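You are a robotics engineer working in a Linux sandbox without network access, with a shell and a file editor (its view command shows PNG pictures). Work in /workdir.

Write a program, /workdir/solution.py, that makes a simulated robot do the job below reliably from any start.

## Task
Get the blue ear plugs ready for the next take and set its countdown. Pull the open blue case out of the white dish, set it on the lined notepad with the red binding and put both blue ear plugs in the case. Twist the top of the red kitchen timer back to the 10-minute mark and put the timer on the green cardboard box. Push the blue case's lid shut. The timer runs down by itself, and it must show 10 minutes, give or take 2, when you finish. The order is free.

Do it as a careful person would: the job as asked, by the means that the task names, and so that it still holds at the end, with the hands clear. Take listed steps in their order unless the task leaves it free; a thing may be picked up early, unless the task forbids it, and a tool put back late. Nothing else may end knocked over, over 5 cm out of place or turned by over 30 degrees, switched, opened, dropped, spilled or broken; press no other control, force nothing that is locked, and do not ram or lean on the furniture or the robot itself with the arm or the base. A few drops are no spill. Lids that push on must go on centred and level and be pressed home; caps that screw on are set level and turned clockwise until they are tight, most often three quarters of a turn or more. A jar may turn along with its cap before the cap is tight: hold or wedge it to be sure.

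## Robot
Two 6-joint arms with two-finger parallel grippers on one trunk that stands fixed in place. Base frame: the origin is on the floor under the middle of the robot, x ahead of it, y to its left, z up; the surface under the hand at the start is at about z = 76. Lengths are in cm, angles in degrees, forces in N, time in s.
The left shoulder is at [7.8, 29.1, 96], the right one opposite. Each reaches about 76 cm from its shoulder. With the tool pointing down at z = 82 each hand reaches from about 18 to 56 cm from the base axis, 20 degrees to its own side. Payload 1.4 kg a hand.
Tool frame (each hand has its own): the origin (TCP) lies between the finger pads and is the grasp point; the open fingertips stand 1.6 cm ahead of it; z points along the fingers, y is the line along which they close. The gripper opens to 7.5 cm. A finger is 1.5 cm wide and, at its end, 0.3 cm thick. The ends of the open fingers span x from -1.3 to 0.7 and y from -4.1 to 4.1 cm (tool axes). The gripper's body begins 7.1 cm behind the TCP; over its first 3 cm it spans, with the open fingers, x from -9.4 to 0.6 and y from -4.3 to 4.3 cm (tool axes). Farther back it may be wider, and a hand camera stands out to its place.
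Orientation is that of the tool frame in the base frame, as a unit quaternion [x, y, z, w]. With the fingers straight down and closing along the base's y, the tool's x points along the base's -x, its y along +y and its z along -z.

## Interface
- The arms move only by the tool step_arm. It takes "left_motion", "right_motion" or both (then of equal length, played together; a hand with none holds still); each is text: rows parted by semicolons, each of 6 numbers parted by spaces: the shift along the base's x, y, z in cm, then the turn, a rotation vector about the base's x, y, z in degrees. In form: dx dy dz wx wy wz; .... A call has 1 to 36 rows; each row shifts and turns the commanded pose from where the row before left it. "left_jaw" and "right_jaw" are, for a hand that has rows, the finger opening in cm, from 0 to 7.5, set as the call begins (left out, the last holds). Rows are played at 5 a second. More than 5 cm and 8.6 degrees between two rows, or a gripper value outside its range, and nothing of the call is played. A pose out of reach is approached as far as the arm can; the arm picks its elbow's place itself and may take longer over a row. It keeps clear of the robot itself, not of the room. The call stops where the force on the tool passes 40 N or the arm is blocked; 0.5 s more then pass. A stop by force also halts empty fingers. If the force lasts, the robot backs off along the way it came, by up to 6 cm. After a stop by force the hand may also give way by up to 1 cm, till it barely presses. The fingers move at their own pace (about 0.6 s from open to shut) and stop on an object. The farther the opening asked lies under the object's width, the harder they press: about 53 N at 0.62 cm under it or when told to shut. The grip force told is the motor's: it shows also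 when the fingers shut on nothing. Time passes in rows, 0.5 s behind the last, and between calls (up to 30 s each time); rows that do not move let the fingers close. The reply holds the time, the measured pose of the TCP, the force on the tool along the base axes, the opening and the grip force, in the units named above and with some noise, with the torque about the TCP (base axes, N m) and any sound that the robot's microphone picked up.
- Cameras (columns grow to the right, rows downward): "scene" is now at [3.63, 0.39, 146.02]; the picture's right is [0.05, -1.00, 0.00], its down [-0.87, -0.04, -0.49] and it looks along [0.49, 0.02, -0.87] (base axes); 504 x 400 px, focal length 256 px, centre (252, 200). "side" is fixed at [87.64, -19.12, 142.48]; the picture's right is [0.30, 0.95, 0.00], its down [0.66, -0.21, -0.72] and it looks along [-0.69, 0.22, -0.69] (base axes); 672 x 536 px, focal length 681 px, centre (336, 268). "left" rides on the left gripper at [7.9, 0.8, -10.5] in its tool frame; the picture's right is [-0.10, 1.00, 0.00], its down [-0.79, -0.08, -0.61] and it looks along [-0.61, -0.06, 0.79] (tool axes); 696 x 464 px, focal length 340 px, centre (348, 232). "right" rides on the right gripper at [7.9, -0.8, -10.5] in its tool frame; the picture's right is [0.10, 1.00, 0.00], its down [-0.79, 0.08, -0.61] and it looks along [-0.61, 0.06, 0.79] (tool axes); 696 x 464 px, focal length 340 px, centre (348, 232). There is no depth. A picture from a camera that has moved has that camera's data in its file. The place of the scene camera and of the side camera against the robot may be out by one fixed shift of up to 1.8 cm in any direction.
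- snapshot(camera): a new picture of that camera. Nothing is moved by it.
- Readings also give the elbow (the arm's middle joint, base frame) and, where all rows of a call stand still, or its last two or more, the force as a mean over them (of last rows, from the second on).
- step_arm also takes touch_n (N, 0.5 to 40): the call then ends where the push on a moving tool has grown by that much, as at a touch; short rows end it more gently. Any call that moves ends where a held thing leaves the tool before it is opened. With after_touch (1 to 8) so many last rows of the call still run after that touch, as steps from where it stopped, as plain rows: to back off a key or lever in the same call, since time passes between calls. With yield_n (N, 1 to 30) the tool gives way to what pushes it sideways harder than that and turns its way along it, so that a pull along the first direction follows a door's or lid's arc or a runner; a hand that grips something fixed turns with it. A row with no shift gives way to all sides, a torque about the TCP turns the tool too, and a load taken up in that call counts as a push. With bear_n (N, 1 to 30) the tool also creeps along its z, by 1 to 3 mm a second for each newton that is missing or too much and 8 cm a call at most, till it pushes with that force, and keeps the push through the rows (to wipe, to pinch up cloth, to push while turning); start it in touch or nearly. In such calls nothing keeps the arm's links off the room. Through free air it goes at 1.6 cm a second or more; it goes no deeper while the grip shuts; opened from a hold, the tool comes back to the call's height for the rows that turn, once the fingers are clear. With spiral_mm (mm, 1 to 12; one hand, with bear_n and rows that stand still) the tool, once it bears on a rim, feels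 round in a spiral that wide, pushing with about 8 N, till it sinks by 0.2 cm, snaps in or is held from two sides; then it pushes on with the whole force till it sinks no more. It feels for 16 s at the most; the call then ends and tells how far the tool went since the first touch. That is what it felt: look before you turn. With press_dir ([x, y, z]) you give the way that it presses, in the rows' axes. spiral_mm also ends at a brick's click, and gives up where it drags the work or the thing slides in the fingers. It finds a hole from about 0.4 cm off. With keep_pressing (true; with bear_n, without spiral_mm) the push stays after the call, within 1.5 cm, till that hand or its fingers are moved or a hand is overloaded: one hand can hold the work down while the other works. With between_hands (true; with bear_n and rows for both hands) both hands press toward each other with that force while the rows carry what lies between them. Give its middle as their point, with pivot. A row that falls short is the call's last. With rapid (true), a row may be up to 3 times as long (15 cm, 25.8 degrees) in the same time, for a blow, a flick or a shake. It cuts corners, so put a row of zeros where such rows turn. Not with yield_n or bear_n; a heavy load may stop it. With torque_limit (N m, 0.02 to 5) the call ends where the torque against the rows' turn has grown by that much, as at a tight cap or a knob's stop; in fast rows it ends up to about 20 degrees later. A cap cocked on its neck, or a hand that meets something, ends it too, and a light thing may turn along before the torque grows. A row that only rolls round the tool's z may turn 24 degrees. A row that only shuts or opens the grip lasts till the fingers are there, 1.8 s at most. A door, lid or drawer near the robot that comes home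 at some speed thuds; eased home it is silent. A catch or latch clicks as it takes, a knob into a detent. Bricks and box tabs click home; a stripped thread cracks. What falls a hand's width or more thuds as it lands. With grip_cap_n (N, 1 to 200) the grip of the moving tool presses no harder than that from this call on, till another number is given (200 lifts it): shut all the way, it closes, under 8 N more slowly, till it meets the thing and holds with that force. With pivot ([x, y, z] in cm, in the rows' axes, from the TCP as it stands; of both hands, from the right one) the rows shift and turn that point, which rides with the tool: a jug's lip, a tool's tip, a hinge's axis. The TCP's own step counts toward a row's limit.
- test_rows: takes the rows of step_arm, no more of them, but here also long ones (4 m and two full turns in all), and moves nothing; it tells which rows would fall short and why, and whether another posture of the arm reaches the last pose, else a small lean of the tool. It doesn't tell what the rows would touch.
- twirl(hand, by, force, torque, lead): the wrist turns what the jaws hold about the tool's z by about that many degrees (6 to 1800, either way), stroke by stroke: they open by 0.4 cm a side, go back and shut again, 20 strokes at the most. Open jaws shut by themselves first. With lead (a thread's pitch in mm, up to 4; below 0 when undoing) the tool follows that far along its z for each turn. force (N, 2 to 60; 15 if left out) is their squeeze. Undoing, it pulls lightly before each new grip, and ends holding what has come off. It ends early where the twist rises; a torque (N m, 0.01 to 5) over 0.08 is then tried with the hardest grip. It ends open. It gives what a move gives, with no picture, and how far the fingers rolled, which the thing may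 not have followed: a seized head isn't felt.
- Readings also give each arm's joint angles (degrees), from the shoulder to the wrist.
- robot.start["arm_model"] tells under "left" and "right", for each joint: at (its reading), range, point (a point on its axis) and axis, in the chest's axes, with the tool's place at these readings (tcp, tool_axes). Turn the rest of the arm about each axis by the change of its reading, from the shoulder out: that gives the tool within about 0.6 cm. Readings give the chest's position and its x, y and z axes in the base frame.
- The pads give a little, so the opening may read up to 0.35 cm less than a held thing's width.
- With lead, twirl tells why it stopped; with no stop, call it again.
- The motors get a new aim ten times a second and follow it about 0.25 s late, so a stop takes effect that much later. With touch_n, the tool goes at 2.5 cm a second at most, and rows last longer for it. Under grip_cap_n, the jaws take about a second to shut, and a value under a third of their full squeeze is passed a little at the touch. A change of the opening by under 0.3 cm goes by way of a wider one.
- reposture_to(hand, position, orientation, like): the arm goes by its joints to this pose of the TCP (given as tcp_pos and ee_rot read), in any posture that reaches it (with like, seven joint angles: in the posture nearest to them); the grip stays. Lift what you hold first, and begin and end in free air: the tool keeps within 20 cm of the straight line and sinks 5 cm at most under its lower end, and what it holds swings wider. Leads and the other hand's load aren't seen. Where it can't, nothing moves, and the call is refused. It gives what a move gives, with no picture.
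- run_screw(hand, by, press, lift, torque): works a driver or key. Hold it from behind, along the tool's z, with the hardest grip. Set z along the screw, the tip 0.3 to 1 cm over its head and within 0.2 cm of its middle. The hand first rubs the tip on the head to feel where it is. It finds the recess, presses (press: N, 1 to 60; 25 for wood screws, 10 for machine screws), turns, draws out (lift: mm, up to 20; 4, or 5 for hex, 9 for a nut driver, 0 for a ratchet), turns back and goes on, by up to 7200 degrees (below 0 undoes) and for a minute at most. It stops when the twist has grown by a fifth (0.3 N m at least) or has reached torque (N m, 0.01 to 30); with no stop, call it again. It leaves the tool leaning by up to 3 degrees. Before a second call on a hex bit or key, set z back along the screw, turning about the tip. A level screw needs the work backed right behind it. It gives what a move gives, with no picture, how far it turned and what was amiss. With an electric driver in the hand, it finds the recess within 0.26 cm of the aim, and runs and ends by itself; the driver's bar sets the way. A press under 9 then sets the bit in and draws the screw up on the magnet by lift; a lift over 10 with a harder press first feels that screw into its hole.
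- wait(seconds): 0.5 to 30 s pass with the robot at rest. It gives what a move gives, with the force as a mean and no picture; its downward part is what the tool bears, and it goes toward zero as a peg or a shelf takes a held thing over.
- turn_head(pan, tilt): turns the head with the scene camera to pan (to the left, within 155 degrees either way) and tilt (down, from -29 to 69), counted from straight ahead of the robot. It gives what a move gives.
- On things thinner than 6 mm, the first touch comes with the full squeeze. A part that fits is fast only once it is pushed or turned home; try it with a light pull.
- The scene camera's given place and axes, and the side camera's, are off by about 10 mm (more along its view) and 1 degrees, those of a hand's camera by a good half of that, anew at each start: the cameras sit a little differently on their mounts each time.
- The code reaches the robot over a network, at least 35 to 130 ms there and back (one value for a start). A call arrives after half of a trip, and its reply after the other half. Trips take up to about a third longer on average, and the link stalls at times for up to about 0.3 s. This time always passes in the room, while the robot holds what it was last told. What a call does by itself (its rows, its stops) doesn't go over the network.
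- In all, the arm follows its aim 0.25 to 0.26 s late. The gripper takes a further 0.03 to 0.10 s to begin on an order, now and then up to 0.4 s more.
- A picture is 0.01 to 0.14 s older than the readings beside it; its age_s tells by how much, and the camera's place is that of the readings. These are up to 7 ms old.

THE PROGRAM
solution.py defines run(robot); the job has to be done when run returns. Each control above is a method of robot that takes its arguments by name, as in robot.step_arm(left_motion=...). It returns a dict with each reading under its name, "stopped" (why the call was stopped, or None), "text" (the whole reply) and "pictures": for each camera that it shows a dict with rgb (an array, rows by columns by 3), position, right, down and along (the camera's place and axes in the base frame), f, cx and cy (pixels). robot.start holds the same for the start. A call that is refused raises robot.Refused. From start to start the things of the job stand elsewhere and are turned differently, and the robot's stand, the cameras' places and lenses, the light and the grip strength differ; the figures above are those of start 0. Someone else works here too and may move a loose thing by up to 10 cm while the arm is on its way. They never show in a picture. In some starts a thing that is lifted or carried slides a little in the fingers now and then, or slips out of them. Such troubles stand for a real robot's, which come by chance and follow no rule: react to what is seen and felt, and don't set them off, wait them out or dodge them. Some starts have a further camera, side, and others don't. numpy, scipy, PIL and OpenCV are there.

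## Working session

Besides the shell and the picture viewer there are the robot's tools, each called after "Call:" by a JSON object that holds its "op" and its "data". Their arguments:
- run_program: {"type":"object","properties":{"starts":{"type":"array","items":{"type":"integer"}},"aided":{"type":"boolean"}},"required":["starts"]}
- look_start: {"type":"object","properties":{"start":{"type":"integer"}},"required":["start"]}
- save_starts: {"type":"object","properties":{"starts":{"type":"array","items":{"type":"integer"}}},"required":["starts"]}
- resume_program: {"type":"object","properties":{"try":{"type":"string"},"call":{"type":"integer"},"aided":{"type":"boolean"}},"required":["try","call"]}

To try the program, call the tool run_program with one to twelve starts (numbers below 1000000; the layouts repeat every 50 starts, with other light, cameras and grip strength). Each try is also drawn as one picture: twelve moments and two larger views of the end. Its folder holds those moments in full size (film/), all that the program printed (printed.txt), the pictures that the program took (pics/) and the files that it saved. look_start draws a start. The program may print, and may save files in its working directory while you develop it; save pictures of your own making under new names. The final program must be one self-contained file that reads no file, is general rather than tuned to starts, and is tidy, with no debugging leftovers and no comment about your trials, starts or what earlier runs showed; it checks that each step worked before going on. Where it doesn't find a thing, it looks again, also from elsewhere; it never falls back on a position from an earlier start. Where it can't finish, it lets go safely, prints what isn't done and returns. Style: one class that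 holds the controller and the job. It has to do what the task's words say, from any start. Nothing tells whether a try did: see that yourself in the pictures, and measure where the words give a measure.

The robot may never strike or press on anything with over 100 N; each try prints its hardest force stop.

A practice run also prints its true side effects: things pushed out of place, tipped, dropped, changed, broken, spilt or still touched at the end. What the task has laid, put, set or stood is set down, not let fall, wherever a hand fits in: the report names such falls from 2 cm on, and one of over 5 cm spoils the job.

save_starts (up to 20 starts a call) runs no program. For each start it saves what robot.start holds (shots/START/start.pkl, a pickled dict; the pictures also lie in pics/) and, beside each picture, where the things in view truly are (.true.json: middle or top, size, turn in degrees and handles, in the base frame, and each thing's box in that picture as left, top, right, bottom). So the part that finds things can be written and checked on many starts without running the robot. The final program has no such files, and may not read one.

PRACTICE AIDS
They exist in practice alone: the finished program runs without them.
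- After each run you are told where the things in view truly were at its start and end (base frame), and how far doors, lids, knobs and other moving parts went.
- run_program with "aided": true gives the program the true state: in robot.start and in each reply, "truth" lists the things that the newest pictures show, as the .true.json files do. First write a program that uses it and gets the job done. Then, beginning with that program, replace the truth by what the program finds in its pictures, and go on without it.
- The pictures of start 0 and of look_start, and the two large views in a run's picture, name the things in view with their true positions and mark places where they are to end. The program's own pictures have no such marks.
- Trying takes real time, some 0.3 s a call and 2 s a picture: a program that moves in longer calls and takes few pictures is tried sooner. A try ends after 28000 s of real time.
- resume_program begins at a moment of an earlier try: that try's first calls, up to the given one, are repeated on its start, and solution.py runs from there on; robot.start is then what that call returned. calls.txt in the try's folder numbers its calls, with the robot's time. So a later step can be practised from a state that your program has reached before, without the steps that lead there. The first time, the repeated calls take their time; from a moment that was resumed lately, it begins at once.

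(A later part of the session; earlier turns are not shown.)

View /workdir/dev/m.png

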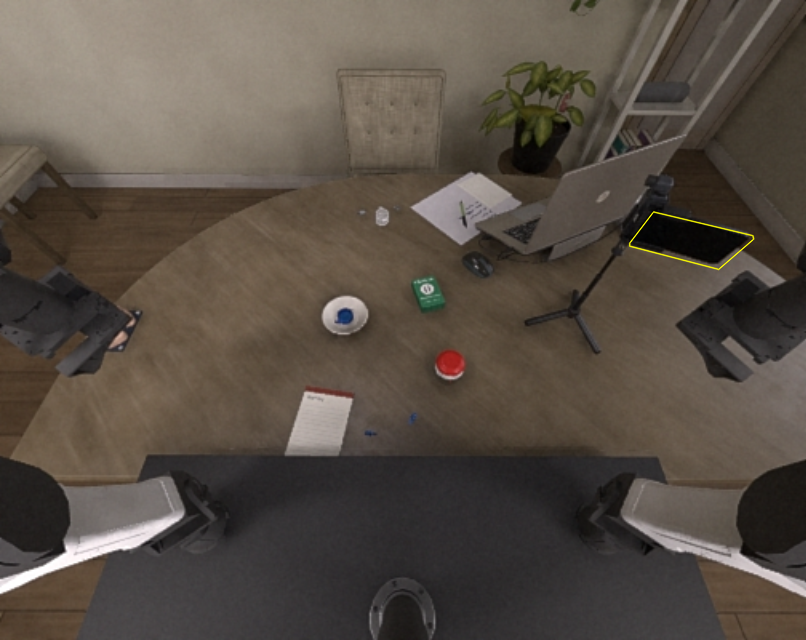

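```bash
cd /workdir && wc -l src/*.py && cat src/a_geo.py
```

```text
  181 src/a_geo.py
  401 src/b_vis.py
  319 src/c_ctl.py
  663 src/d_job.py
   97 src/z_dev.py
 1661 total
"""Pack the blue ear plugs into their case on the notepad and set the kitchen timer.

Lengths are in cm and angles in degrees. Things are found by their colour and
located by fitting their outlines. Every picture also refines, in one Kalman
filter, how the arms and cameras truly lie against their readings.
"""
from collections import Counter
from itertools import product
from types import SimpleNamespace

import cv2
import numpy as np
from scipy.ndimage import gaussian_filter1d, map_coordinates
from scipy.spatial import ConvexHull
from scipy.spatial.transform import Rotation

HANDS = ('left', 'right')
TABLE = 76.0
UP = np.array([0.0, 0.0, 1.0])
WIDE = 7.5
TIP = 1.6
FINGERTIP = np.array([-0.16, 0.0, TIP])

PAD_HEIGHT, BOX_HEIGHT, DISH_FLOOR = 0.68, 2.6, 0.8
CASE_RADIUS, CASE_HEIGHT, LID_TOP = 1.91, 1.61, 2.08
TIMER_RADIUS, TIMER_HEIGHT = 3.11, 6.3


# ---------------------------------------------------------------- geometry

def turn(vector):
    """Rotation matrix of a rotation vector."""
    return cv2.Rodrigues(np.radians(np.asarray(vector, float)))[0]


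def turn_between(first, second):
    """Rotation vector that takes one orientation to another."""
    return Rotation.from_matrix(second @ first.T).as_rotvec(degrees=True)


def heading(yaw):
    return np.array([np.cos(np.radians(yaw)), np.sin(np.radians(yaw)), 0.0])


def yaw_of(vector):
    return np.degrees(np.arctan2(vector[1], vector[0]))


def wrap(angle, period=360.0):
    return (angle + period / 2) % period - period / 2


def apart(first, second):
    """Distance between two places, seen from above."""
    return np.hypot(first[0] - second[0], first[1] - second[1])


def tool_axes(yaw, lean=0.0, roll=0.0):
    """Fingers down, the camera looking along yaw, the fingertips tipped forward by lean and sideways by roll."""
    return turn(UP * yaw) @ turn([roll, 0, 0]) @ turn([0, -lean, 0]) @ np.diag([-1.0, 1.0, -1.0])


def tool_at(spot, axes, point=FINGERTIP):
    """The tool pose that puts a point of the tool on a spot."""
    return spot - axes @ point, axes


def raised(pose, height):
    return pose[0] + height * UP, pose[1]


def hover(pose, height):
    """A tool pose drawn back to this height, half upward and half along the fingers."""
    way = UP - pose[1][:, 2]
    return pose[0] + way * height / way[2], pose[1]


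def block(xs, ys, zs):
    return np.array([[x, y, z] for x in xs for y in ys for z in zs], float)


def lathe(profile, sides=36):
    """Corners of a round body with these (radius, height) pairs."""
    ring = np.array([heading(a) for a in np.arange(sides) * 360 / sides])
    return np.vstack([radius * ring + height * UP for radius, height in profile])


def solid(corners):
    """The planes that bound a convex body."""
    return np.unique(ConvexHull(corners).equations.round(4), axis=0)


def clearance(planes, points):
    return (points @ planes[:, :3].T + planes[:, 3]).max(1).min()


def cheapest(options, cost, surcharge, limit=np.inf):
    """The option with the least cost plus surcharge, and that sum. Surcharges are reckoned only where needed."""
    best = None
    for option in sorted(options, key=lambda option: cost(*option)):
        if cost(*option) >= limit:
            break
        total = cost(*option) + surcharge(*option)
        if total < limit:
            best, limit = option, total
    return best, limit


def robust_fit(misfit, first, mean, information, scales, weight=1.0):
    """Gauss-Newton with a prior and a narrowing Cauchy loss: the values and their information."""
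    values = np.array(first, float)
    for scale in scales:
        errors = misfit(values)
        slopes = np.array([misfit(values + step) - errors for step in np.eye(len(values)) * 2e-3]) / 2e-3
        weighted = slopes * weight / (scale ** 2 + errors ** 2)
        total = information + weighted @ slopes.T
        values -= np.linalg.solve(total, information @ (values - mean) + weighted @ errors)
    return values, total


# ---------------------------------------------------------------- arms

JOINTS = [0, 1, 3, 4, 5, 6]
MID_POSTURE = np.array([30.0, 40.0, 75.0, 60.0, 90.0, 0.0])
# An arm's errors: joint offsets, joint gains, shift and tilt of its foot, and the joints' present play.
PLAY = np.array([0.15, 0.15, 0.15, 0.2, 0.2, 0.2])
ARM_SPREAD = np.r_[[1.5] * 6, [0.7, 1.5, 1.5, 1.5, 1.0, 0.3], [0.9] * 3, [0.7] * 2, PLAY]


def forward(arm, joints, errors=None):
    """Tool place and axes, and the joints' points and axes; with errors, where they truly are."""
    axes, shift = np.eye(3), np.zeros(3)
    if errors is not None:
        joints = joints + errors[:6] + errors[6:12] * (joints - MID_POSTURE) / 100 + errors[17:]
        axes = turn([errors[15], errors[16], 0.0])
        shift = arm.points[0] - axes @ arm.points[0] + errors[12:15]
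    points, directions = [], []
    for axis, point, angle in zip(arm.axes, arm.points, joints - arm.at):
        points.append(axes @ point + shift)
        directions.append(axes @ axis)
        axes = axes @ turn(axis * angle)
        shift = points[-1] - axes @ point
    return axes @ arm.tcp + shift, axes @ arm.tool, np.array(points), np.array(directions)


def inverse(arm, place, axes, near=MID_POSTURE, errors=None):
    """Joint angles for a tool pose, heedless of their ranges; None if the arm is too short."""
    joints = np.array(near, float)
    for _ in range(30):
        at, at_axes, points, directions = forward(arm, joints, errors)
        miss = np.r_[place - at, 20 * np.radians(turn_between(at_axes, axes))]
        if np.linalg.norm(miss) < 0.005:
            return joints
        slopes = np.vstack([np.cross(directions, at - points).T, 20 * directions.T])
        step = np.degrees(np.linalg.solve(slopes.T @ slopes + 0.05 * np.eye(6), slopes.T @ miss))
        joints += step * min(1.0, 25 / np.abs(step).max())
    return None


def leeway(arm, joints):
    """How far the joints are from the ends of their ranges and the elbow from being stretched."""
    return min((joints - arm.ranges[:, 0]).min() - 1.5, (arm.ranges[:, 1] - joints).min() - 1.5, (joints[2] - 22) / 3)


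def gripper_parts(gap):
    """The fingers and the gripper's body as convex pieces in the tool frame."""
    sections = [block([0.52, -0.85], [0, 0.3], [TIP]), block([0.6, -4.6], [0, 0.75], [-1.2]),
                block([0.6, -9.4], [0, 2.4], [-4.8]), block([0.6, -9.4], [0, 2.5], [-7.1])]
    parts = [(np.vstack(pair) + [0, gap / 2, 0]) * [1, side, 1]
             for side in (1, -1) for pair in zip(sections, sections[1:])]
    return parts + [block([0.6, -9.4], [-4.6, 4.6], [-6.2, -10.5])]


def gripper_points(gap):
    """Points all over the fingers, the gripper's body and its camera."""
    blends = [np.linspace([1, 0], [0, 1], count) for count in (6, 4, 2)]
    filled = [np.einsum('ia,jb,kc,abcd->ijkd', *blends, part.reshape(2, 2, 2, 3)).reshape(-1, 3)
              for part in gripper_parts(gap)]
    return np.vstack(filled + [lathe([(1.4, 2.6), (2.7, 1.3), (3.0, -0.5)], 10) + [7.9, 0.0, -10.5]])
```

```bash
cd /workdir && cat src/b_vis.py
```

```text
# ---------------------------------------------------------------- shapes
# A thing's pose is x, y, z, yaw and a bend: the case's lid angle or a plug's tilt.

CASE_BODY = [lathe([(1.86, 0.0), (CASE_RADIUS, 0.15), (CASE_RADIUS, CASE_HEIGHT)]),
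             block([1.8, 2.33], [-0.62, 0.62], [1.42, 1.8])]
HINGE = np.array([2.08, 0.0, CASE_HEIGHT])
LID = [lathe([(1.89, 1.54), (1.89, 1.98), (1.79, LID_TOP)]), block([-1.9, -2.32], [-0.44, 0.44], [1.51, 1.86])]
PLUG = [lathe(profile, 14)[:, [2, 0, 1]] for profile in (
    [(0.13, 1.28), (0.32, 1.08), (0.45, 0.83), (0.49, 0.6)], [(0.24, 0.6), (0.47, 0.28), (0.59, -0.09)],
    [(0.27, -0.09), (0.29, -1.27)])]
PLUG_SPOTS = block(np.linspace(-1, 1, 9), [0], [0.56])
BINDING = block([-5.35, 5.35], [6.22, 7.45], [0.72])
SHEET = block([-5.25, 5.25], [-7.4, 6.22], [PAD_HEIGHT])
NOTEPAD = np.vstack([BINDING, SHEET, SHEET - UP])
BOX = block([-3.0, 3.0], [-4.5, 4.5], [0.0, BOX_HEIGHT])
PAGE_SPOTS = block(np.linspace(-4, 4, 5), [4.5, 3.0, 1.0], [PAD_HEIGHT])
BOX_SPOTS = block(np.linspace(-2.6, 2.6, 4), np.linspace(-4.1, 4.1, 6), [0.4, 2.2])
DISH = lathe([(2.4, 0.0), (5.55, 2.25)])
TIMER_CAP = lathe([(TIMER_RADIUS, 5.21), (TIMER_RADIUS, 5.32), (2.82, 5.92), (2.03, TIMER_HEIGHT)])
TIMER_BODY = lathe([(TIMER_RADIUS, height) for height in (0.0, 2.0, 4.0, TIMER_HEIGHT)], 20)
TABLE_TOP = np.array([[0.0, 0.0, 1.0, -TABLE]])
ROBOT_BODY = [solid(block([-15, 16.7], [-45, 45], [70, 86.2]))] + [
    solid(lathe([(6.7, 80), (6.7, 100)], 12) + [6, y, 0]) for y in (30, -30)]


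def case_parts(lid_angle):
    swing = turn([0, lid_angle, 0])
    return CASE_BODY + [(part - HINGE) @ swing.T + HINGE for part in LID]


def plug_parts(tilt):
    tip = turn([0, -tilt, 0])
    return [part @ tip.T + 0.56 * UP for part in PLUG]


def toppled(part, tilt):
    """A part of the timer when that has tipped over on its rim."""
    tip, middle = turn([0, -tilt, 0]), TIMER_HEIGHT / 2
    return [(part - middle * UP) @ tip.T + tip[2] @ [TIMER_RADIUS, 0, middle] * UP]


def kind(colour, parts, yaws=(0,), bends=(0.0,), bend_spread=0.01, bulk=None, fits=1, roundness=0.0):
    """A kind of thing: parts are those that show its colour, bulk is all that takes up room.

    It is fitted from so many of its best yaws and bends, and accepted only with an outline at least that round.
    """
    return SimpleNamespace(colour=colour, parts=parts, bulk=bulk or parts, yaws=yaws, bends=bends,
                           bend_spread=bend_spread, fits=fits, roundness=roundness)


KINDS = {
    'box': kind('green', lambda _: [BOX], range(0, 180, 15)),
    'timer': kind('red', lambda _: [TIMER_CAP], bulk=lambda _: [TIMER_BODY]),
    'fallen timer': kind('red', lambda tilt: toppled(TIMER_CAP, tilt), range(0, 360, 45), (75.0,), 20.0,
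                         bulk=lambda tilt: toppled(TIMER_BODY, tilt), fits=8, roundness=0.65),
    'dish': kind('white', lambda _: [DISH]),
    'case': kind('blue', case_parts, range(0, 360, 20), range(120, -1, -15), 8.0, fits=3),
    'notepad': kind('red', lambda _: [BINDING], range(0, 360, 15), bulk=lambda _: [NOTEPAD]),
    'plug': kind('blue', plug_parts, range(0, 360, 20), (-4.0,), 8.0, fits=3),
}


def placed(parts, pose):
    spin = turn(UP * pose[3])
    return [part @ spin.T + pose[:3] for part in parts]


def shape(name, pose):
    return placed(KINDS[name].parts(pose[4]), pose)


def bulk(name, pose):
    return placed(KINDS[name].bulk(pose[4]), pose)


def within(pose, spot):
    """A spot in the frame of a thing."""
    return (spot[:3] - pose[:3]) @ turn(UP * pose[3])


def on_lid(case, angle, point):
    """Where a point of the shut lid is when the lid stands at this angle."""
    return placed([HINGE + turn([0, angle, 0]) @ (point - HINGE)], case)[0]


# ---------------------------------------------------------------- pictures

CONTRAST = {'blue': [-1, 0, 1], 'red': [1, -1, 0], 'green': [-1, 1, 0], 'white': [0, 0, 1]}


def open_picture(picture):
    """A picture with its camera and its colour masks."""
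    rgb = cv2.GaussianBlur(picture['rgb'].astype(np.float32), (0, 0), 0.7)
    hue, saturation, value = np.moveaxis(cv2.cvtColor(rgb, cv2.COLOR_RGB2HSV), -1, 0)
    masks = {'blue': (hue > 195) & (hue < 250) & (saturation > 0.33) & (value * saturation > 14),
             'red': ((hue < 15) | (hue > 340)) & (saturation > 0.42) & (value > 35),
             'green': (hue > 115) & (hue < 180) & (saturation > 0.25) & (value > 18),
             'white': (saturation < 0.24) & (value > min(1.4 * np.median(value[:200]), 200))}
    axes = Rotation.from_matrix(np.array([picture['right'], picture['down'], picture['along']]).T)
    return SimpleNamespace(rgb=rgb, masks=masks, hidden=np.zeros(hue.shape, np.uint8), blobs={}, variants=[],
                           place=np.array(picture['position'], float), axes=axes.as_matrix(),
                           focal=picture['f'], centre=np.array([picture['cx'], picture['cy']]) - 0.5)


def project(view, points):
    seen = (points - view.place) @ view.axes
    return view.focal * seen[..., :2] / np.maximum(seen[..., 2:], 0.5) + view.centre


def on_level(view, pixel, height):
    """Where the ray of a pixel meets this height."""
    ray = view.axes @ np.r_[(pixel - view.centre) / view.focal, 1.0]
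    return view.place + ray * (height - view.place[2]) / min(ray[2], -1e-3)


def sample(image, pixels):
    return map_coordinates(image, [pixels[..., 1], pixels[..., 0]], output=float, order=1, mode='nearest')


def in_sight(view, pixels):
    """Which pixels lie in the picture and aren't covered by the robot."""
    inside = (pixels > 3).all(-1) & (pixels < np.array(view.hidden.shape[::-1]) - 4).all(-1)
    return inside & (sample(view.hidden, pixels) < 0.5)


def paint(view, image, parts):
    for part in parts:
        if ((part - view.place) @ view.axes[:, 2]).max() > 1:
            cv2.fillConvexPoly(image, cv2.convexHull(np.round(project(view, part)).astype(np.int32)), 1)
    return image


def make_blob(edge, area, middle):
    return SimpleNamespace(area=area, middle=middle, length=len(edge), whole=edge, edge=edge[::len(edge) // 130 + 1])


def blobs(view, colour):
    """Patches of a colour, each with its area, its middle and the sharp points of its edge."""
    if colour not in view.blobs:
        mask = cv2.morphologyEx(view.masks[colour].astype(np.uint8), cv2.MORPH_CLOSE, np.ones((3, 3), np.uint8))
        contrast = view.rgb @ np.float32(CONTRAST[colour])
        steps = np.arange(-3.5, 3.6, 0.25)
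        view.blobs[colour] = []
        for contour in cv2.findContours(mask, cv2.RETR_EXTERNAL, cv2.CHAIN_APPROX_NONE)[0]:
            moments = cv2.moments(contour)
            if moments['m00'] < 2:
                continue
            line = gaussian_filter1d(contour[:, 0].astype(float), 1.2, axis=0, mode='wrap')
            outward = (np.roll(line, -1, 0) - np.roll(line, 1, 0))[:, ::-1] * [-1, 1]
            outward /= np.linalg.norm(outward, axis=1, keepdims=True) + 1e-9
            profile = sample(contrast, line[:, None] + outward[:, None] * steps[:, None])
            fall = -4 * gaussian_filter1d(profile, 2, axis=1, order=1, mode='nearest')
            offset = steps[fall.argmax(1)]
            edge = line + outward * offset[:, None]
            edge = edge[(abs(offset) < 3) & (fall.max(1) > 3) & in_sight(view, edge)]
            middle = np.array([moments['m10'], moments['m01']]) / moments['m00']
            view.blobs[colour].append(make_blob(edge, moments['m00'] + len(line) / 2, middle))
    return view.blobs[colour]


def outside(pixels, corners):
    """Signed distance of points from the convex hull of some corners."""
    hull = corners[cv2.convexHull(corners.astype(np.float32), returnPoints=False)[:, 0]]
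    normals = (np.concatenate([hull[1:], hull[:1]]) - hull)[:, ::-1] * [1, -1]
    normals /= np.hypot(*normals.T)[:, None] + 1e-12
    return (pixels @ normals.T - (normals * hull).sum(1)).max(1)


def off_outline(view, pixels, parts):
    return np.min([outside(pixels, project(view, part)) for part in parts], axis=0)


def silhouette(view, parts):
    """Area, middle and girth of the hull of a shape in the picture."""
    hull = cv2.convexHull(project(view, np.vstack(parts)).astype(np.float32))
    moments = cv2.moments(hull)
    area = max(moments['m00'], 1e-6)
    return area, np.array([moments['m10'], moments['m01']]) / area, cv2.arcLength(hull, True)


def fit_blob(view, name, blob, level, known=None):
    """The pose in which a thing that stands at this level explains a blob best, or None."""
    model = KINDS[name]
    bend = model.bends[0] if known is None else known[4]
    middle = np.vstack(model.parts(bend)).mean(0)
    spot = on_level(view, blob.middle, level + middle[2])
    guesses = [np.r_[spot - turn(UP * yaw) @ middle, yaw, bend] for yaw in model.yaws]
    if not (5 < spot[0] < 85 and abs(spot[1]) < 55):
        guesses = []
    if name == 'notepad':
        guesses = [pose for pose in guesses if colour_share(view, 'white', PAGE_SPOTS, pose) > 0.5]
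    tracked = known is not None and off_outline(view, blob.middle[None], shape(name, known))[0] < 15
    if tracked:
        guesses += [np.r_[known[:4], other] for other in model.bends if abs(other - bend) > 8] + [known]
    if blob.length < 7 or not guesses or not 0.15 < blob.area / silhouette(view, shape(name, guesses[-1]))[0] < 1.7:
        return None

    def misfit(pose):
        return off_outline(view, blob.edge, shape(name, pose))

    guesses.sort(key=lambda pose: np.mean(abs(misfit(pose))))
    guesses = guesses[:model.fits] + [known] * int(tracked and model.fits > 1)
    seen = (guesses[0][:3] - view.place) @ view.axes
    slack = np.linalg.norm([0.25] + [(place + axes @ seen - guesses[0][:3])[2] for place, axes in view.variants])
    information = np.diag(np.array([5, 5, slack, 60, model.bend_spread]) ** -2.0)
    fits = [robust_fit(misfit, pose, np.r_[pose[:2], level, pose[3:]], information, (6, 4, 2.5, 1.5, 1, 1),
                       20 / len(blob.edge))[0] for pose in guesses]
    pose = min(fits, key=lambda fit: np.mean(np.minimum(abs(misfit(fit)), 3)) + abs(fit[4] - bend) / 600)
    area, _, girth = silhouette(view, shape(name, pose))
    share = np.mean(abs(misfit(pose)) < 1.2 + girth / 400)
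    fit = SimpleNamespace(name=name, pose=pose, blob=blob, cover=share * blob.length / girth, moved=False)
    fit.share = share  #DEV
    likely = abs(pose[2] - level) < 1 + 3 * slack and 4 * np.pi * area > model.roundness * girth ** 2
    return fit if likely and share > 0.62 and fit.cover > 0.35 else None


def colour_share(view, colour, spots, pose):
    """The share of some spots of a thing, as far as they are in sight, that show a colour."""
    pixels = project(view, placed([spots], pose)[0])
    pixels = pixels[in_sight(view, pixels)]
    return sample(view.masks[colour], pixels).mean() if len(pixels) > 3 else 0.0


def paper_edge(view, pose):
    """Points of white edges that lie near the outline of the notepad's page."""
    edge = np.vstack([np.zeros((0, 2))] + [blob.edge for blob in blobs(view, 'white') if blob.area > 200])
    sheet = placed([SHEET], pose)
    return edge[abs(off_outline(view, edge, sheet)) < 2 + silhouette(view, sheet)[2] / 70]


def without_bays(blob):
    """A blob without the hollow parts of its edge, which it may owe to a thing in front of it."""
    return make_blob(blob.whole[outside(blob.whole, blob.whole) > -1 - blob.length / 300], blob.area, blob.middle)


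def sighting(view, name, level, known=None):
    """The best fit of a thing in a picture, or None. Where it was, it is also found if its blob is split or merged."""
    patches = blobs(view, KINDS[name].colour)
    fits = [fit_blob(view, name, blob, level, known) for blob in patches]
    if name == 'box' and not any(fits):
        fits = [fit_blob(view, name, without_bays(blob), level, known) for blob in patches if blob.length > 30]
    if patches and known is not None and not any(fits):
        parts, edge = shape(name, known), np.vstack([blob.whole for blob in patches])
        area, middle, girth = silhouette(view, parts)
        near = edge[abs(off_outline(view, edge, parts)) < girth / 35]
        if len(near) > 100:
            fit = fit_blob(view, name, make_blob(near, area, middle), level, known)
            return fit if fit and fit.cover > 0.5 else None
    return max(filter(None, fits), key=lambda fit: fit.cover, default=None)


def timer_any_way(view):
    """The timer standing on the table or on the box, or fallen over, whichever fits a picture best; or None."""
    ways = [('timer', TABLE), ('timer', TABLE + BOX_HEIGHT), ('fallen timer', TABLE)]
    fits = [fit_blob(view, name, blob, level) for blob in blobs(view, 'red') for name, level in ways]
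    return max(filter(None, fits), key=lambda fit: fit.cover + 0.12 * (fit.name == 'timer'), default=None)


def blue_specks(view):
    """Places on the table that show as small blue dots, the clearest first."""
    blue = view.rgb @ np.float32(CONTRAST['blue']) / (view.rgb.mean(2) + 20)
    peak = cv2.morphologyEx(cv2.GaussianBlur(blue, (0, 0), 0.8), cv2.MORPH_TOPHAT, np.ones((9, 9), np.uint8))
    tops = (peak == cv2.dilate(peak, np.ones((11, 11), np.uint8))) & (peak > 0.26) & (blue > 0.12) & (view.hidden == 0)
    spots = [on_level(view, pixel[::-1], TABLE + 0.6) for pixel in np.argwhere(tops)[np.argsort(-peak[tops])]]
    return [spot - 0.6 * UP for spot in spots if 15 < spot[0] < 65 and abs(spot[1]) < 42]


def edge_directions(image, faint):
    """The direction of the slope at each pixel, with and without its sign; it counts less where it is faint."""
    slope = np.dot(np.dstack(np.gradient(image)), [1, 1j])
    strength, angle = abs(slope) / (abs(slope) + faint), np.angle(slope)
    return strength * np.array([np.cos(angle), np.sin(angle), np.cos(2 * angle), np.sin(2 * angle)])


def plugs_in_case(view, case):
    """Where plugs lie in the open case, in its own frame. Blue on blue, they show only by their edges."""
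    steps = np.arange(-60, 61) / 20
    grid = block(steps, steps, [0.68])
    radius = np.hypot(*np.meshgrid(steps, steps))
    pixels = project(view, placed([grid], case)[0])
    inside = (radius < 2) & (off_outline(view, pixels, placed(CASE_BODY, case)) < -3).reshape(radius.shape)
    red, blue = (sample(view.rgb[..., channel], pixels).reshape(radius.shape) for channel in (0, 2))
    edges = inside * edge_directions(np.log(red + 0.1 * np.median(blue[radius < 1]) + 1), 0.15)
    yaws, shadows, patterns, found = range(0, 360, 9), [], [], []
    for yaw in yaws:
        shadow = np.zeros((65, 65), np.uint8)
        for part in shape('plug', np.array([0, 0, 0, yaw, 0])):
            cv2.fillConvexPoly(shadow, cv2.convexHull(np.int32(part[:, 1::-1] * 320 + 512)), 255, cv2.LINE_AA, 4)
        pattern = edge_directions(cv2.GaussianBlur(shadow / 255, (0, 0), 0.6), 10)
        patterns.append(pattern / np.hypot(*pattern[:2]).sum())
        shadows.append(cv2.dilate(shadow, np.ones((7, 7), np.uint8)))
    for _ in range(2):
        match = (radius < 1.25) * [sum(map(cv2.filter2D, edges, [-1] * 4, pattern)) for pattern in patterns]
        best, row, column = np.unravel_index(match.argmax(), match.shape)
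        view.match = getattr(view, 'match', []) + [round(match.max(), 2)]  #DEV
        if match.max() > 0.33:
            found.append(np.array([steps[row], steps[column], 0.0, yaws[best]]))
            edges[:, row - 32:row + 33, column - 32:column + 33] *= shadows[best] < 128
    return found


def locate_camera(view, gap):
    """Where a hand camera truly sits in the tool frame, from the outline of the open fingers."""
    corners = np.array([[0.615, 1.97, -4.2], [0.593, 0.746, -1.22], [0.506, 0.306, TIP],
                        [0.506, 0.035, TIP], [-0.845, 0.035, TIP], [-3.65, 0.035, -2.5]]) + [0, gap / 2, 0]
    stretches = [(a + (b - a) * k, b - a) for a, b, count in zip(corners, corners[1:], (16, 10, 2, 6, 20))
                 for k in (np.arange(count) + 0.5) / count * 0.8 + 0.1]
    points, along = np.array(stretches).transpose(1, 0, 2)
    points, along = np.vstack([points, points * [1, -1, 1]]), np.vstack([along, along * [-1, 1, -1]])
    outward = (project(view, points + 0.01 * along) - project(view, points))[:, ::-1] * [-1, 1]
    outward /= np.linalg.norm(outward, axis=1, keepdims=True)
    seen = (points - view.place) @ view.axes

    def pixels(shift, spin=np.eye(3)):
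        moved = (seen - shift) @ spin
        return view.focal * moved[..., :2] / moved[..., 2:] + view.centre

    grey = view.rgb[..., :2].mean(2)
    slope = np.dstack(np.gradient(cv2.GaussianBlur(np.log(np.minimum(grey, 130) + 10), (0, 0), 2.5))[::-1])
    shifts = block(np.arange(-1.6, 1.61, 0.1), np.arange(-1.6, 1.61, 0.1), np.arange(-3.6, 3.61, 0.3))
    spots = np.clip(np.round(pixels(shifts[:, None])).astype(int), 0, np.array(grey.shape[::-1]) - 1)
    scores = np.clip((slope[spots[..., 1], spots[..., 0]] * outward).sum(2), -0.06, 0.06).mean(1)
    mount = np.r_[shifts[scores.argmax()], 0, 0, 0]
    for reach in (6, 3, 2):
        steps = np.arange(-reach, reach + 0.01, 0.125)
        guess = pixels(mount[:3], turn(mount[3:]))
        profile = sample(grey, guess[:, None] + outward[:, None] * steps[:, None])
        rise = 8 * gaussian_filter1d(profile, 5, axis=1, order=1, mode='nearest')
        edge = guess + outward * steps[rise.argmax(1)][:, None]
        mount = robust_fit(lambda m: ((pixels(m[:3], turn(m[3:])) - edge) * outward).sum(1), mount, np.zeros(6),
                           np.diag([0.1] * 3 + [5.0] * 3), (2, 1, 0.5, 0.5), rise.max(1) > 1.5)[0]
    return view.place + view.axes @ mount[:3], view.axes @ turn(mount[3:])


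# ---------------------------------------------------------------- the timer's scale

STROKES = ['16 36 45 41 30 10 01 05 16', '05 26 20 00 40', '05 16 36 45 44 01 00 40',
           '05 16 36 45 44 23 42 41 30 10 01', '30 36 02 42', '46 06 03 14 34 43 41 30 10 01']
SCALE_YAWS, SCALE_HEIGHTS = np.arange(0, 360, 0.5), np.arange(3.82, 5.16, 0.025)


def printed_scale():
    """The ink of the dial's band, unrolled: a tick for each minute and a number for each ten."""
    ink = np.zeros((4 * len(SCALE_HEIGHTS), 4 * len(SCALE_YAWS)), np.float32)

    def stroke(points, width):
        pixels = (np.array(points) - [-30, SCALE_HEIGHTS[0]]) * [8, 160] + 1.5
        cv2.polylines(ink, [np.round(pixels).astype(np.int32)], False, 1.0, width)

    for minute in range(-5, 56):
        stroke([(6 * minute, 3.7), (6 * minute, 4.3 if minute % 5 else 4.45)], 4 if minute % 5 else 6)
    for minute in range(0, 60, 10):
        for place, digit in enumerate(str(minute)):
            left = 6 * minute + 7.6 * (place - len(str(minute)) / 2) + 1.2
            stroke([(left + 1.3 * int(x), 4.6 + 0.075 * int(y)) for x, y in STROKES[int(digit)].split()], 10)
    ink = cv2.resize(ink, None, fx=0.25, fy=0.25, interpolation=cv2.INTER_AREA)
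    return cv2.GaussianBlur(np.roll(ink, -60, axis=1), (0, 0), 1.7)


def read_dial(view, pose):
    """The yaw of the index mark, the minutes that it is past a number, and how well each of the six fits."""
    outward = np.array([heading(yaw) for yaw in SCALE_YAWS])
    sight = (view.place - pose[:3] - TIMER_RADIUS * outward) * [1, 1, 0]
    facing = (sight * outward).sum(1) / np.linalg.norm(sight, axis=1)

    def unrolled(heights):
        pixels = project(view, pose[:3] + (TIMER_RADIUS + 0.02) * outward + heights[:, None, None] * UP)
        return sample(view.rgb[..., 0], pixels), sample(view.rgb[..., 1], pixels), in_sight(view, pixels).all(0)

    red, green, seen = unrolled(np.linspace(2.7, 3.3, 7))
    redness = np.median((red - green) / (red + 20), axis=0)
    ridge = gaussian_filter1d(redness, 2, mode='wrap') - np.maximum(np.roll(redness, 14), np.roll(redness, -14))
    ridge *= seen & (facing > 0.15)
    reading = SimpleNamespace(mark=SCALE_YAWS[ridge.argmax()] if ridge.max() > 0.13 else None, past=None)
    if reading.mark is None or facing[ridge.argmax()] < 0.45:
        return reading

    band, _, seen = unrolled(SCALE_HEIGHTS)
    weight = np.clip(2 * facing - 0.5, 0, 1) * seen
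    paper = cv2.blur(cv2.morphologyEx(band, cv2.MORPH_CLOSE, np.ones((1, 37), np.uint8)), (9, 1))
    dark, ink = 1 - band / (paper + 1), printed_scale()
    wavy_dark = (dark - (dark @ weight)[:, None] / weight.sum()) * weight
    wavy_ink = ink - ink.mean(1, keepdims=True)
    match = np.fft.irfft(np.fft.rfft(wavy_dark) * np.fft.rfft(wavy_ink).conj()).sum(0)
    match /= np.sqrt((wavy_dark ** 2).sum() * (wavy_ink ** 2).sum() * weight.mean())
    reading.q = match.max()  #DEV
    if match.max() < 0.5:
        return reading

    reading.past = (reading.mark - SCALE_YAWS[match.argmax()]) / 6 % 10
    reading.tens = np.zeros(6)
    for ahead in (-1, 0, 1, 2):
        column = int(round(2 * (reading.mark - 6 * reading.past + 60 * ahead))) % len(SCALE_YAWS)
        patch = np.roll(dark, 20 - column, axis=1)[26:, :41].astype(np.float32)
        for tens in range(6):
            number = np.roll(ink, 16 - 120 * (tens + ahead), axis=1)[30:51, :33]
            likeness = cv2.matchTemplate(patch, number, cv2.TM_CCOEFF_NORMED).max()
            reading.tens[tens] += weight[column] * max(likeness, 0) ** 2
    return reading
```

```bash
cd /workdir && cat src/c_ctl.py
```

```text
# ---------------------------------------------------------------- the controller and the job

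PARKED = np.array([-33.0, -10.0, 105.0, 69.0, 90.0, -65.0])
SURVEYING = np.array([29.0, 6.0, 95.0, 60.0, 97.0, 20.0])
FRICTION = np.array([0.15, 0.66, 0.28, 0.2, 0.16, 0.25])
STIFFNESS = np.array([115.0, 115.0, 115.0, 30.0, 20.0, 20.0])
CREEP = np.array([0.15, 0.13, 0.25, 0.3, 0.15, 0.12])
SCENE_SPREAD = np.array([1.2, 1.2, 1.8, 0.8, 0.8, 0.8])
# Where the left hand searches from (x, y, yaw, lean); the right one mirrors it.
LOOKOUTS = [(24, 16, -30, 0), (24, 22, 25, 0), (38, 14, -15, 10), (24, 16, -85, 0)]
PLUG_JAW, RELEASE_JAW, CASE_JAW = 2.6, 1.3, 5.4
RELEASE_HEIGHT = 1.8
TIMER_WIDTHS = (5.6, 6.6)
MOST_TRIES = 9


class EarPlugJob:
    """Drives the robot through the job. A step that can't be finished raises RuntimeError."""

    def __init__(self, robot):
        self.robot = robot
        self.reply = robot.start
        self.troubles = (RuntimeError, ValueError, robot.Refused)
        self.tries = Counter()
        self.arms = {hand: self.describe_arm(hand) for hand in HANDS}
        spreads = dict(left=ARM_SPREAD, right=ARM_SPREAD, scene=SCENE_SPREAD, **{name: np.ones(6) for name in KINDS})
        ends = np.cumsum([len(spread) for spread in spreads.values()])
        self.slots = {name: np.arange(end - len(spreads[name]), end) for name, end in zip(spreads, ends)}
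        self.state = np.zeros(ends[-1])
        self.doubt = np.diag(np.concatenate(list(spreads.values())) ** 2)
        self.levels = {name: TABLE for name in KINDS} | {'case': TABLE + DISH_FLOOR}
        self.known = set()
        self.fresh = set()
        self.load = None
        self.loose_plugs = []
        self.packed_plugs = []
        self.plugs_laid = self.plugs_in = 0
        self.latched = False
        self.ringing_time = self.mark = None
        self.dial_read = False
        self.timer_stands = True

    def describe_arm(self, hand):
        model = self.reply['arm_model'][hand]
        chest = np.array(self.reply['chest position'])
        at, ranges, points, axes = (np.array(model[key], float)[JOINTS] for key in ('at', 'range', 'point', 'axis'))
        arm = SimpleNamespace(at=at, ranges=ranges, points=points + chest, tcp=model['tcp'] + chest,
                              axes=axes / np.linalg.norm(axes, axis=1, keepdims=True),
                              tool=Rotation.from_matrix(np.transpose(model['tool_axes'])).as_matrix())
        arm.joints = arm.aim = self.joints(hand, arm)
        arm.sag, arm.jaw, arm.barred = np.zeros(6), None, []
        return arm

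    # ------------------------------------------------------------ moving

    def reading(self, hand):
        return np.array(self.reply[hand + '_tcp_pos']), Rotation.from_quat(self.reply[hand + '_ee_rot']).as_matrix()

    def joints(self, hand, arm):
        """The joint angles, made finer by the reading of the tool's pose."""
        return inverse(arm, *self.reading(hand), np.array(self.reply[hand + '_joint angles'])[JOINTS])

    def gap(self, hand):
        return self.reply[hand + '_finger_gap']

    def errors(self, hand):
        return self.state[self.slots[hand]]

    def tool(self, hand):
        """Where the tool truly is: its place and its axes."""
        return forward(self.arms[hand], self.arms[hand].joints, self.errors(hand))[:2]

    def posture(self, hand, place, axes):
        """Joint angles that truly bring the tool to a pose, or None if it is out of reach."""
        joints = inverse(self.arms[hand], place, axes, errors=self.errors(hand))
        return None if joints is None or leeway(self.arms[hand], wrap(joints)) < 0 else wrap(joints)

    def take(self, reply):
        """Keep a reply's readings. The play of a joint that has moved is no longer known."""
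        self.reply = reply
        for hand, arm in self.arms.items():
            before, arm.joints = arm.joints, self.joints(hand, arm)
            kept = np.ones(len(self.state))
            play = self.slots[hand][-6:]
            kept[play] = np.exp(-np.sqrt(abs(arm.joints - before) / 40))
            self.state *= kept
            self.doubt *= np.outer(kept, kept)
            self.doubt[play, play] += (1 - kept[play] ** 2) * PLAY ** 2

    def drive(self, routes, jaw=None, pace=4.5, rest=0, **options):
        """Lead the hands through lists of joint angles in one call; True if they went all the way."""
        paths = {}
        for hand, route in routes.items():
            arm = self.arms[hand]
            path = [arm.aim]
            for joints in route:
                poses = [forward(arm, between)[:2] for between in np.linspace(path[-1], joints, 9)]
                rows = max(max(np.linalg.norm(b[0] - a[0]) / pace, np.linalg.norm(turn_between(a[1], b[1])) / 8)
                           for a, b in zip(poses, poses[1:]))
                path.extend(np.linspace(path[-1], joints, int(8 * rows) + 2)[1:])
            paths[hand] = path
        length = max(max(map(len, paths.values())) + rest, 2)
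        paths = {hand: path + path[-1:] * (length - len(path)) for hand, path in paths.items()}
        return all(self.play({hand: path[first:first + 37] for hand, path in paths.items()}, jaw, options)
                   for first in range(0, length - 1, 36))

    def play(self, paths, jaw, options):
        call = dict(options)
        for hand, path in paths.items():
            poses = [forward(self.arms[hand], joints)[:2] for joints in path]
            rows = [np.r_[b[0] - a[0], turn_between(a[1], b[1])] for a, b in zip(poses, poses[1:])]
            call[hand + '_motion'] = '; '.join(' '.join(f'{value:.4f}' for value in row) for row in rows)
            if jaw not in (None, self.arms[hand].jaw):
                call[hand + '_jaw'] = self.arms[hand].jaw = float(jaw)
                call.setdefault('grip_cap_n', 200)
        self.take(self.robot.step_arm(**call))
        whole = not self.reply['stopped'] and 'out of reach' not in self.reply['text']
        for hand, path in paths.items():
            self.arms[hand].aim = path[-1] if whole else self.aim_after_stop(hand, path)
        return whole

    def aim_after_stop(self, hand, path):
        arm = self.arms[hand]
        line = np.vstack([np.linspace(a, b, 12) for a, b in zip(path, path[1:])])
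        place, axes = self.reading(hand)
        poses = [forward(arm, joints)[:2] for joints in line]
        misses = [np.hypot(np.linalg.norm(p - place), np.linalg.norm(turn_between(a, axes)) / 8) for p, a in poses]
        return line[np.argmin(misses)] if min(misses) < 1.0 else arm.joints

    def route(self, hand, poses):
        route = [self.posture(hand, *pose) for pose in poses]
        if any(joints is None for joints in route):
            raise self.blocked(hand, poses[-1], 'it cannot reach that far')
        return route

    def blocked(self, hand, pose, reason):
        """Keep later plans away from a pose that the hand did not get to."""
        self.arms[hand].barred.append(pose)
        return RuntimeError(f'the {hand} hand did not get there: {reason}')

    def go(self, hand, *poses, push=0.0, **options):
        """Move the tool through poses, aiming past them by what friction, sag and a push downward hold back."""
        arm, route = self.arms[hand], self.route(hand, poses)
        route[-1] += arm.sag + FRICTION * np.tanh((route[-1] - ([arm.joints] + route)[-2]) / CREEP)
        for joints in route:
            place, _, points, directions = forward(arm, joints)
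            joints -= push * np.cross(directions, place - points)[:, 2] / STIFFNESS
        if not self.drive({hand: np.clip(route, *(arm.ranges + [0.5, -0.5]).T)}, **options):
            raise self.blocked(hand, self.tool(hand), self.reply['stopped'] or 'it fell short')

    def withdraw(self, hand, height):
        """Draw the fingers back from a thing, as far as the arm can."""
        poses = [hover(self.tool(hand), share * height) for share in (0.25, 0.5, 0.75, 1.0)]
        self.go(hand, *[pose for pose in poses if self.posture(hand, *pose) is not None] or poses, pace=2)

    def settle(self, hand, pose, tolerance=0.12, tries=4):
        """Close in on a nearby pose."""
        arm, (place, axes) = self.arms[hand], pose
        for _ in range(tries):
            self.go(hand, (place, axes), pace=1.0)
            now, now_axes = self.tool(hand)
            say('      settle', now - place)  #DEV
            if np.linalg.norm(now - place) > 1.0:
                raise self.blocked(hand, pose, 'something is in its way')
            arm.sag = np.clip(arm.sag + 0.2 * (self.posture(hand, place, axes) - arm.joints), -0.6, 0.6)
            if (abs(now - place) < tolerance).all():
                break
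            axes = turn(0.3 * turn_between(now_axes, axes)) @ now_axes

    def grip(self, hand, jaw, force=200):
        """Work the fingers, with the arm aimed at where it is so that it doesn't creep on; gives their gap."""
        self.drive({hand: [self.arms[hand].joints + self.arms[hand].sag]})
        self.drive({hand: []}, jaw, grip_cap_n=force)
        return self.gap(hand)

    # ------------------------------------------------------------ seeing

    def pose(self, name):
        return self.state[self.slots[name][:5]]

    def calibrate_camera(self, hand):
        """Find how a hand's camera sits against its fingers, which have to be open."""
        view = open_picture(self.robot.snapshot(camera=hand)['pictures'][hand])
        place, axes = self.reading(hand)
        view.place, view.axes = (view.place - place) @ axes, axes.T @ view.axes
        self.arms[hand].mount = locate_camera(view, self.gap(hand))

    def camera_pose(self, view, errors):
        if view.camera == 'scene':
            return view.told[0] + errors[:3], turn(errors[3:]) @ view.told[1]
        arm = self.arms[view.camera]
        place, axes = forward(arm, view.joints, errors)[:2]
        return place + axes @ arm.mount[0], axes @ arm.mount[1]

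    def put_camera(self, view):
        """Give a picture its camera's most likely pose, and the variants of it that span the doubt."""
        slot = self.slots[view.camera]
        steps = np.linalg.cholesky(self.doubt[np.ix_(slot, slot)]).T
        view.variants = [self.camera_pose(view, self.state[slot] + step) for step in steps]
        view.place, view.axes = self.camera_pose(view, self.state[slot])

    def picture(self, camera):
        """A new picture, with the camera where it truly is and the robot with its load masked out."""
        view = open_picture(self.robot.snapshot(camera=camera)['pictures'][camera])
        view.camera, view.told = camera, (view.place, view.axes)
        view.joints = self.arms[camera].joints if camera in HANDS else None
        self.put_camera(view)
        ball = lathe([(2.5, -4.0), (4.6, 0.0), (2.5, 4.0)], 8)
        for hand, arm in self.arms.items():
            place, axes, points, _ = forward(arm, arm.joints, self.errors(hand))
            parts = gripper_parts(self.gap(hand))
            if hand != camera:
                paint(view, view.hidden, [np.vstack([ball + a, ball + b]) for a, b in zip(points, points[1:])
                                          if min((np.array([a, b]) - view.place) @ view.axes[:, 2]) > 5])
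                parts.append(block([0, 10], [-2.5, 2.5], [-9.5, -13.5]))
            if self.load and self.load.hand == hand:
                parts += self.load.parts
            paint(view, view.hidden, [part @ axes.T + place for part in parts])
        if camera in HANDS and view.place[0] < 16.5:
            paint(view, view.hidden, [block([view.place[0], 17], view.place[1] + np.array([-12, 12]), [83])])
        view.hidden = cv2.dilate(view.hidden, np.ones((7, 7), np.uint8))
        return view

    def look(self, camera, needed=None):
        """Take a picture and learn from it. Where several things seem to have moved, it is the camera that is out."""
        view, slot = self.picture(camera), self.slots[camera]
        absent = 'timer' if 'fallen timer' in self.known else 'fallen timer'
        names = [name for name in KINDS if name not in ('plug', absent, self.load and self.load.name)]
        before = self.state.copy(), self.doubt.copy(), self.known.copy()
        if self.study(view, names) > 1:
            self.state, self.doubt, self.known = before
            self.doubt[slot, slot] += (ARM_SPREAD if camera in HANDS else SCENE_SPREAD) ** 2 / 2
            self.put_camera(view)
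            self.study(view, sorted(names, key=lambda name: name in view.found and not view.found[name].moved))
        self.fresh.update(view.found)
        self.note_plugs(view)
        if needed and needed not in view.found:
            raise RuntimeError(f'the {needed} is not to be seen where it was')
        return view

    def study(self, view, names):
        """Find things in a picture; gives how many have moved. A far view of the case is too vague to learn from."""
        view.found = {}
        for name in names:
            fit = sighting(view, name, self.levels[name], self.pose(name) if name in self.known else None)
            if fit:
                view.found[name] = fit
                if name != 'case' or fit.blob.length > 130:
                    self.learn(view, fit)
                elif name not in self.known or apart(fit.pose, self.pose(name)) > 3:
                    self.renew(name, fit.pose, 0.3)
        return sum(fit.moved for fit in view.found.values())

    def note_plugs(self, view):
        """Add the loose plugs in a picture to those seen before. The scene camera only hints at where they lie."""
        def loose(pixel):
            return 'case' not in self.known or off_outline(view, pixel[None], shape('case', self.pose('case')))[0] > 2

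        view.plugs, hints = [], []
        if view.camera == 'scene':
            hints = [np.r_[spot, 0, 0] for spot in blue_specks(view) if loose(project(view, spot))]
        else:
            fits = [fit_blob(view, 'plug', blob, self.ground(on_level(view, blob.middle, TABLE + 1)))
                    for blob in blobs(view, 'blue') if loose(blob.middle)]
            view.plugs = [fit.pose for fit in fits if fit and fit.pose[0] < 68]
        others, self.loose_plugs = self.loose_plugs + hints, list(view.plugs)
        for other in others:
            if all(apart(other, plug) > 2.5 for plug in self.loose_plugs):
                self.loose_plugs.append(other)

    def ground(self, spot):
        """The height of what lies under a spot."""
        for name, half, height in (('box', (3, 4.5), BOX_HEIGHT), ('notepad', (5.3, 7.4), PAD_HEIGHT),
                                   ('dish', (3.5, 3.5), DISH_FLOOR)):
            if name in self.known and (abs(within(self.pose(name), spot)[:2]) < half).all():
                return TABLE + height
        return TABLE

    def renew(self, name, pose, height_spread=0.05):
        """Forget where a thing was and start again from this pose."""
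        slot = self.slots[name]
        self.state[slot] = np.r_[pose[:2], self.levels[name], pose[3:], 0.0]
        self.doubt[slot, :] = self.doubt[:, slot] = 0.0
        self.doubt[slot, slot] = np.array([5, 5, height_spread, 60, 3 * KINDS[name].bend_spread, 0.4]) ** 2
        self.known.add(name)

    def learn(self, view, fit):
        """Kalman update from one outline. A thing that is too far from where it was has been moved."""
        slot = self.slots[fit.name]
        both = np.r_[self.slots[view.camera], slot]
        paper = paper_edge(view, fit.pose) if fit.name == 'notepad' else np.zeros((0, 2))

        def misfit(values):
            view.place, view.axes = self.camera_pose(view, values[:-6])
            errors = off_outline(view, fit.blob.edge, shape(fit.name, values[-6:-1])) - values[-1]
            return np.r_[errors, off_outline(view, paper, placed([SHEET], values[-6:-1]))] if len(paper) else errors

        if fit.name not in self.known:
            self.renew(fit.name, fit.pose)
        self.state[slot[5]] = self.doubt[slot[5], :] = self.doubt[:, slot[5]] = 0.0
        self.doubt[slot, slot] += np.array([0.02, 0.02, 0.0, 0.3, KINDS[fit.name].bend_spread / 4, 0.4]) ** 2
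        for _ in range(2):
            mean, information = self.state[both], np.linalg.inv(self.doubt[np.ix_(both, both)])
            first = np.r_[mean[:-6], fit.pose, 0.0]
            first[-3] = mean[-3] + wrap(first[-3] - mean[-3], 180 if fit.name == 'box' else 360)
            weight = min(fit.blob.length / 6, 15 if len(paper) == 0 else 25) / (len(fit.blob.edge) + len(paper))
            values, total = robust_fit(misfit, first, mean, information, (2, 1, 0.7, 0.7), weight)
            surprise = ((values - mean) @ information @ (values - mean) +
                        weight * np.log((0.5 + misfit(values) ** 2) / (0.5 + misfit(first) ** 2)).sum())
            fit.surprise = surprise; self.trace(view, fit)  #DEV
            if surprise < 25:
                break
            fit.moved = True
            self.renew(fit.name, fit.pose, 0.5)
        gain = self.doubt[:, both] @ information
        self.state += gain @ (values - mean)
        self.doubt += gain @ (np.linalg.inv(total) - self.doubt[np.ix_(both, both)]) @ gain.T
        self.put_camera(view)
```

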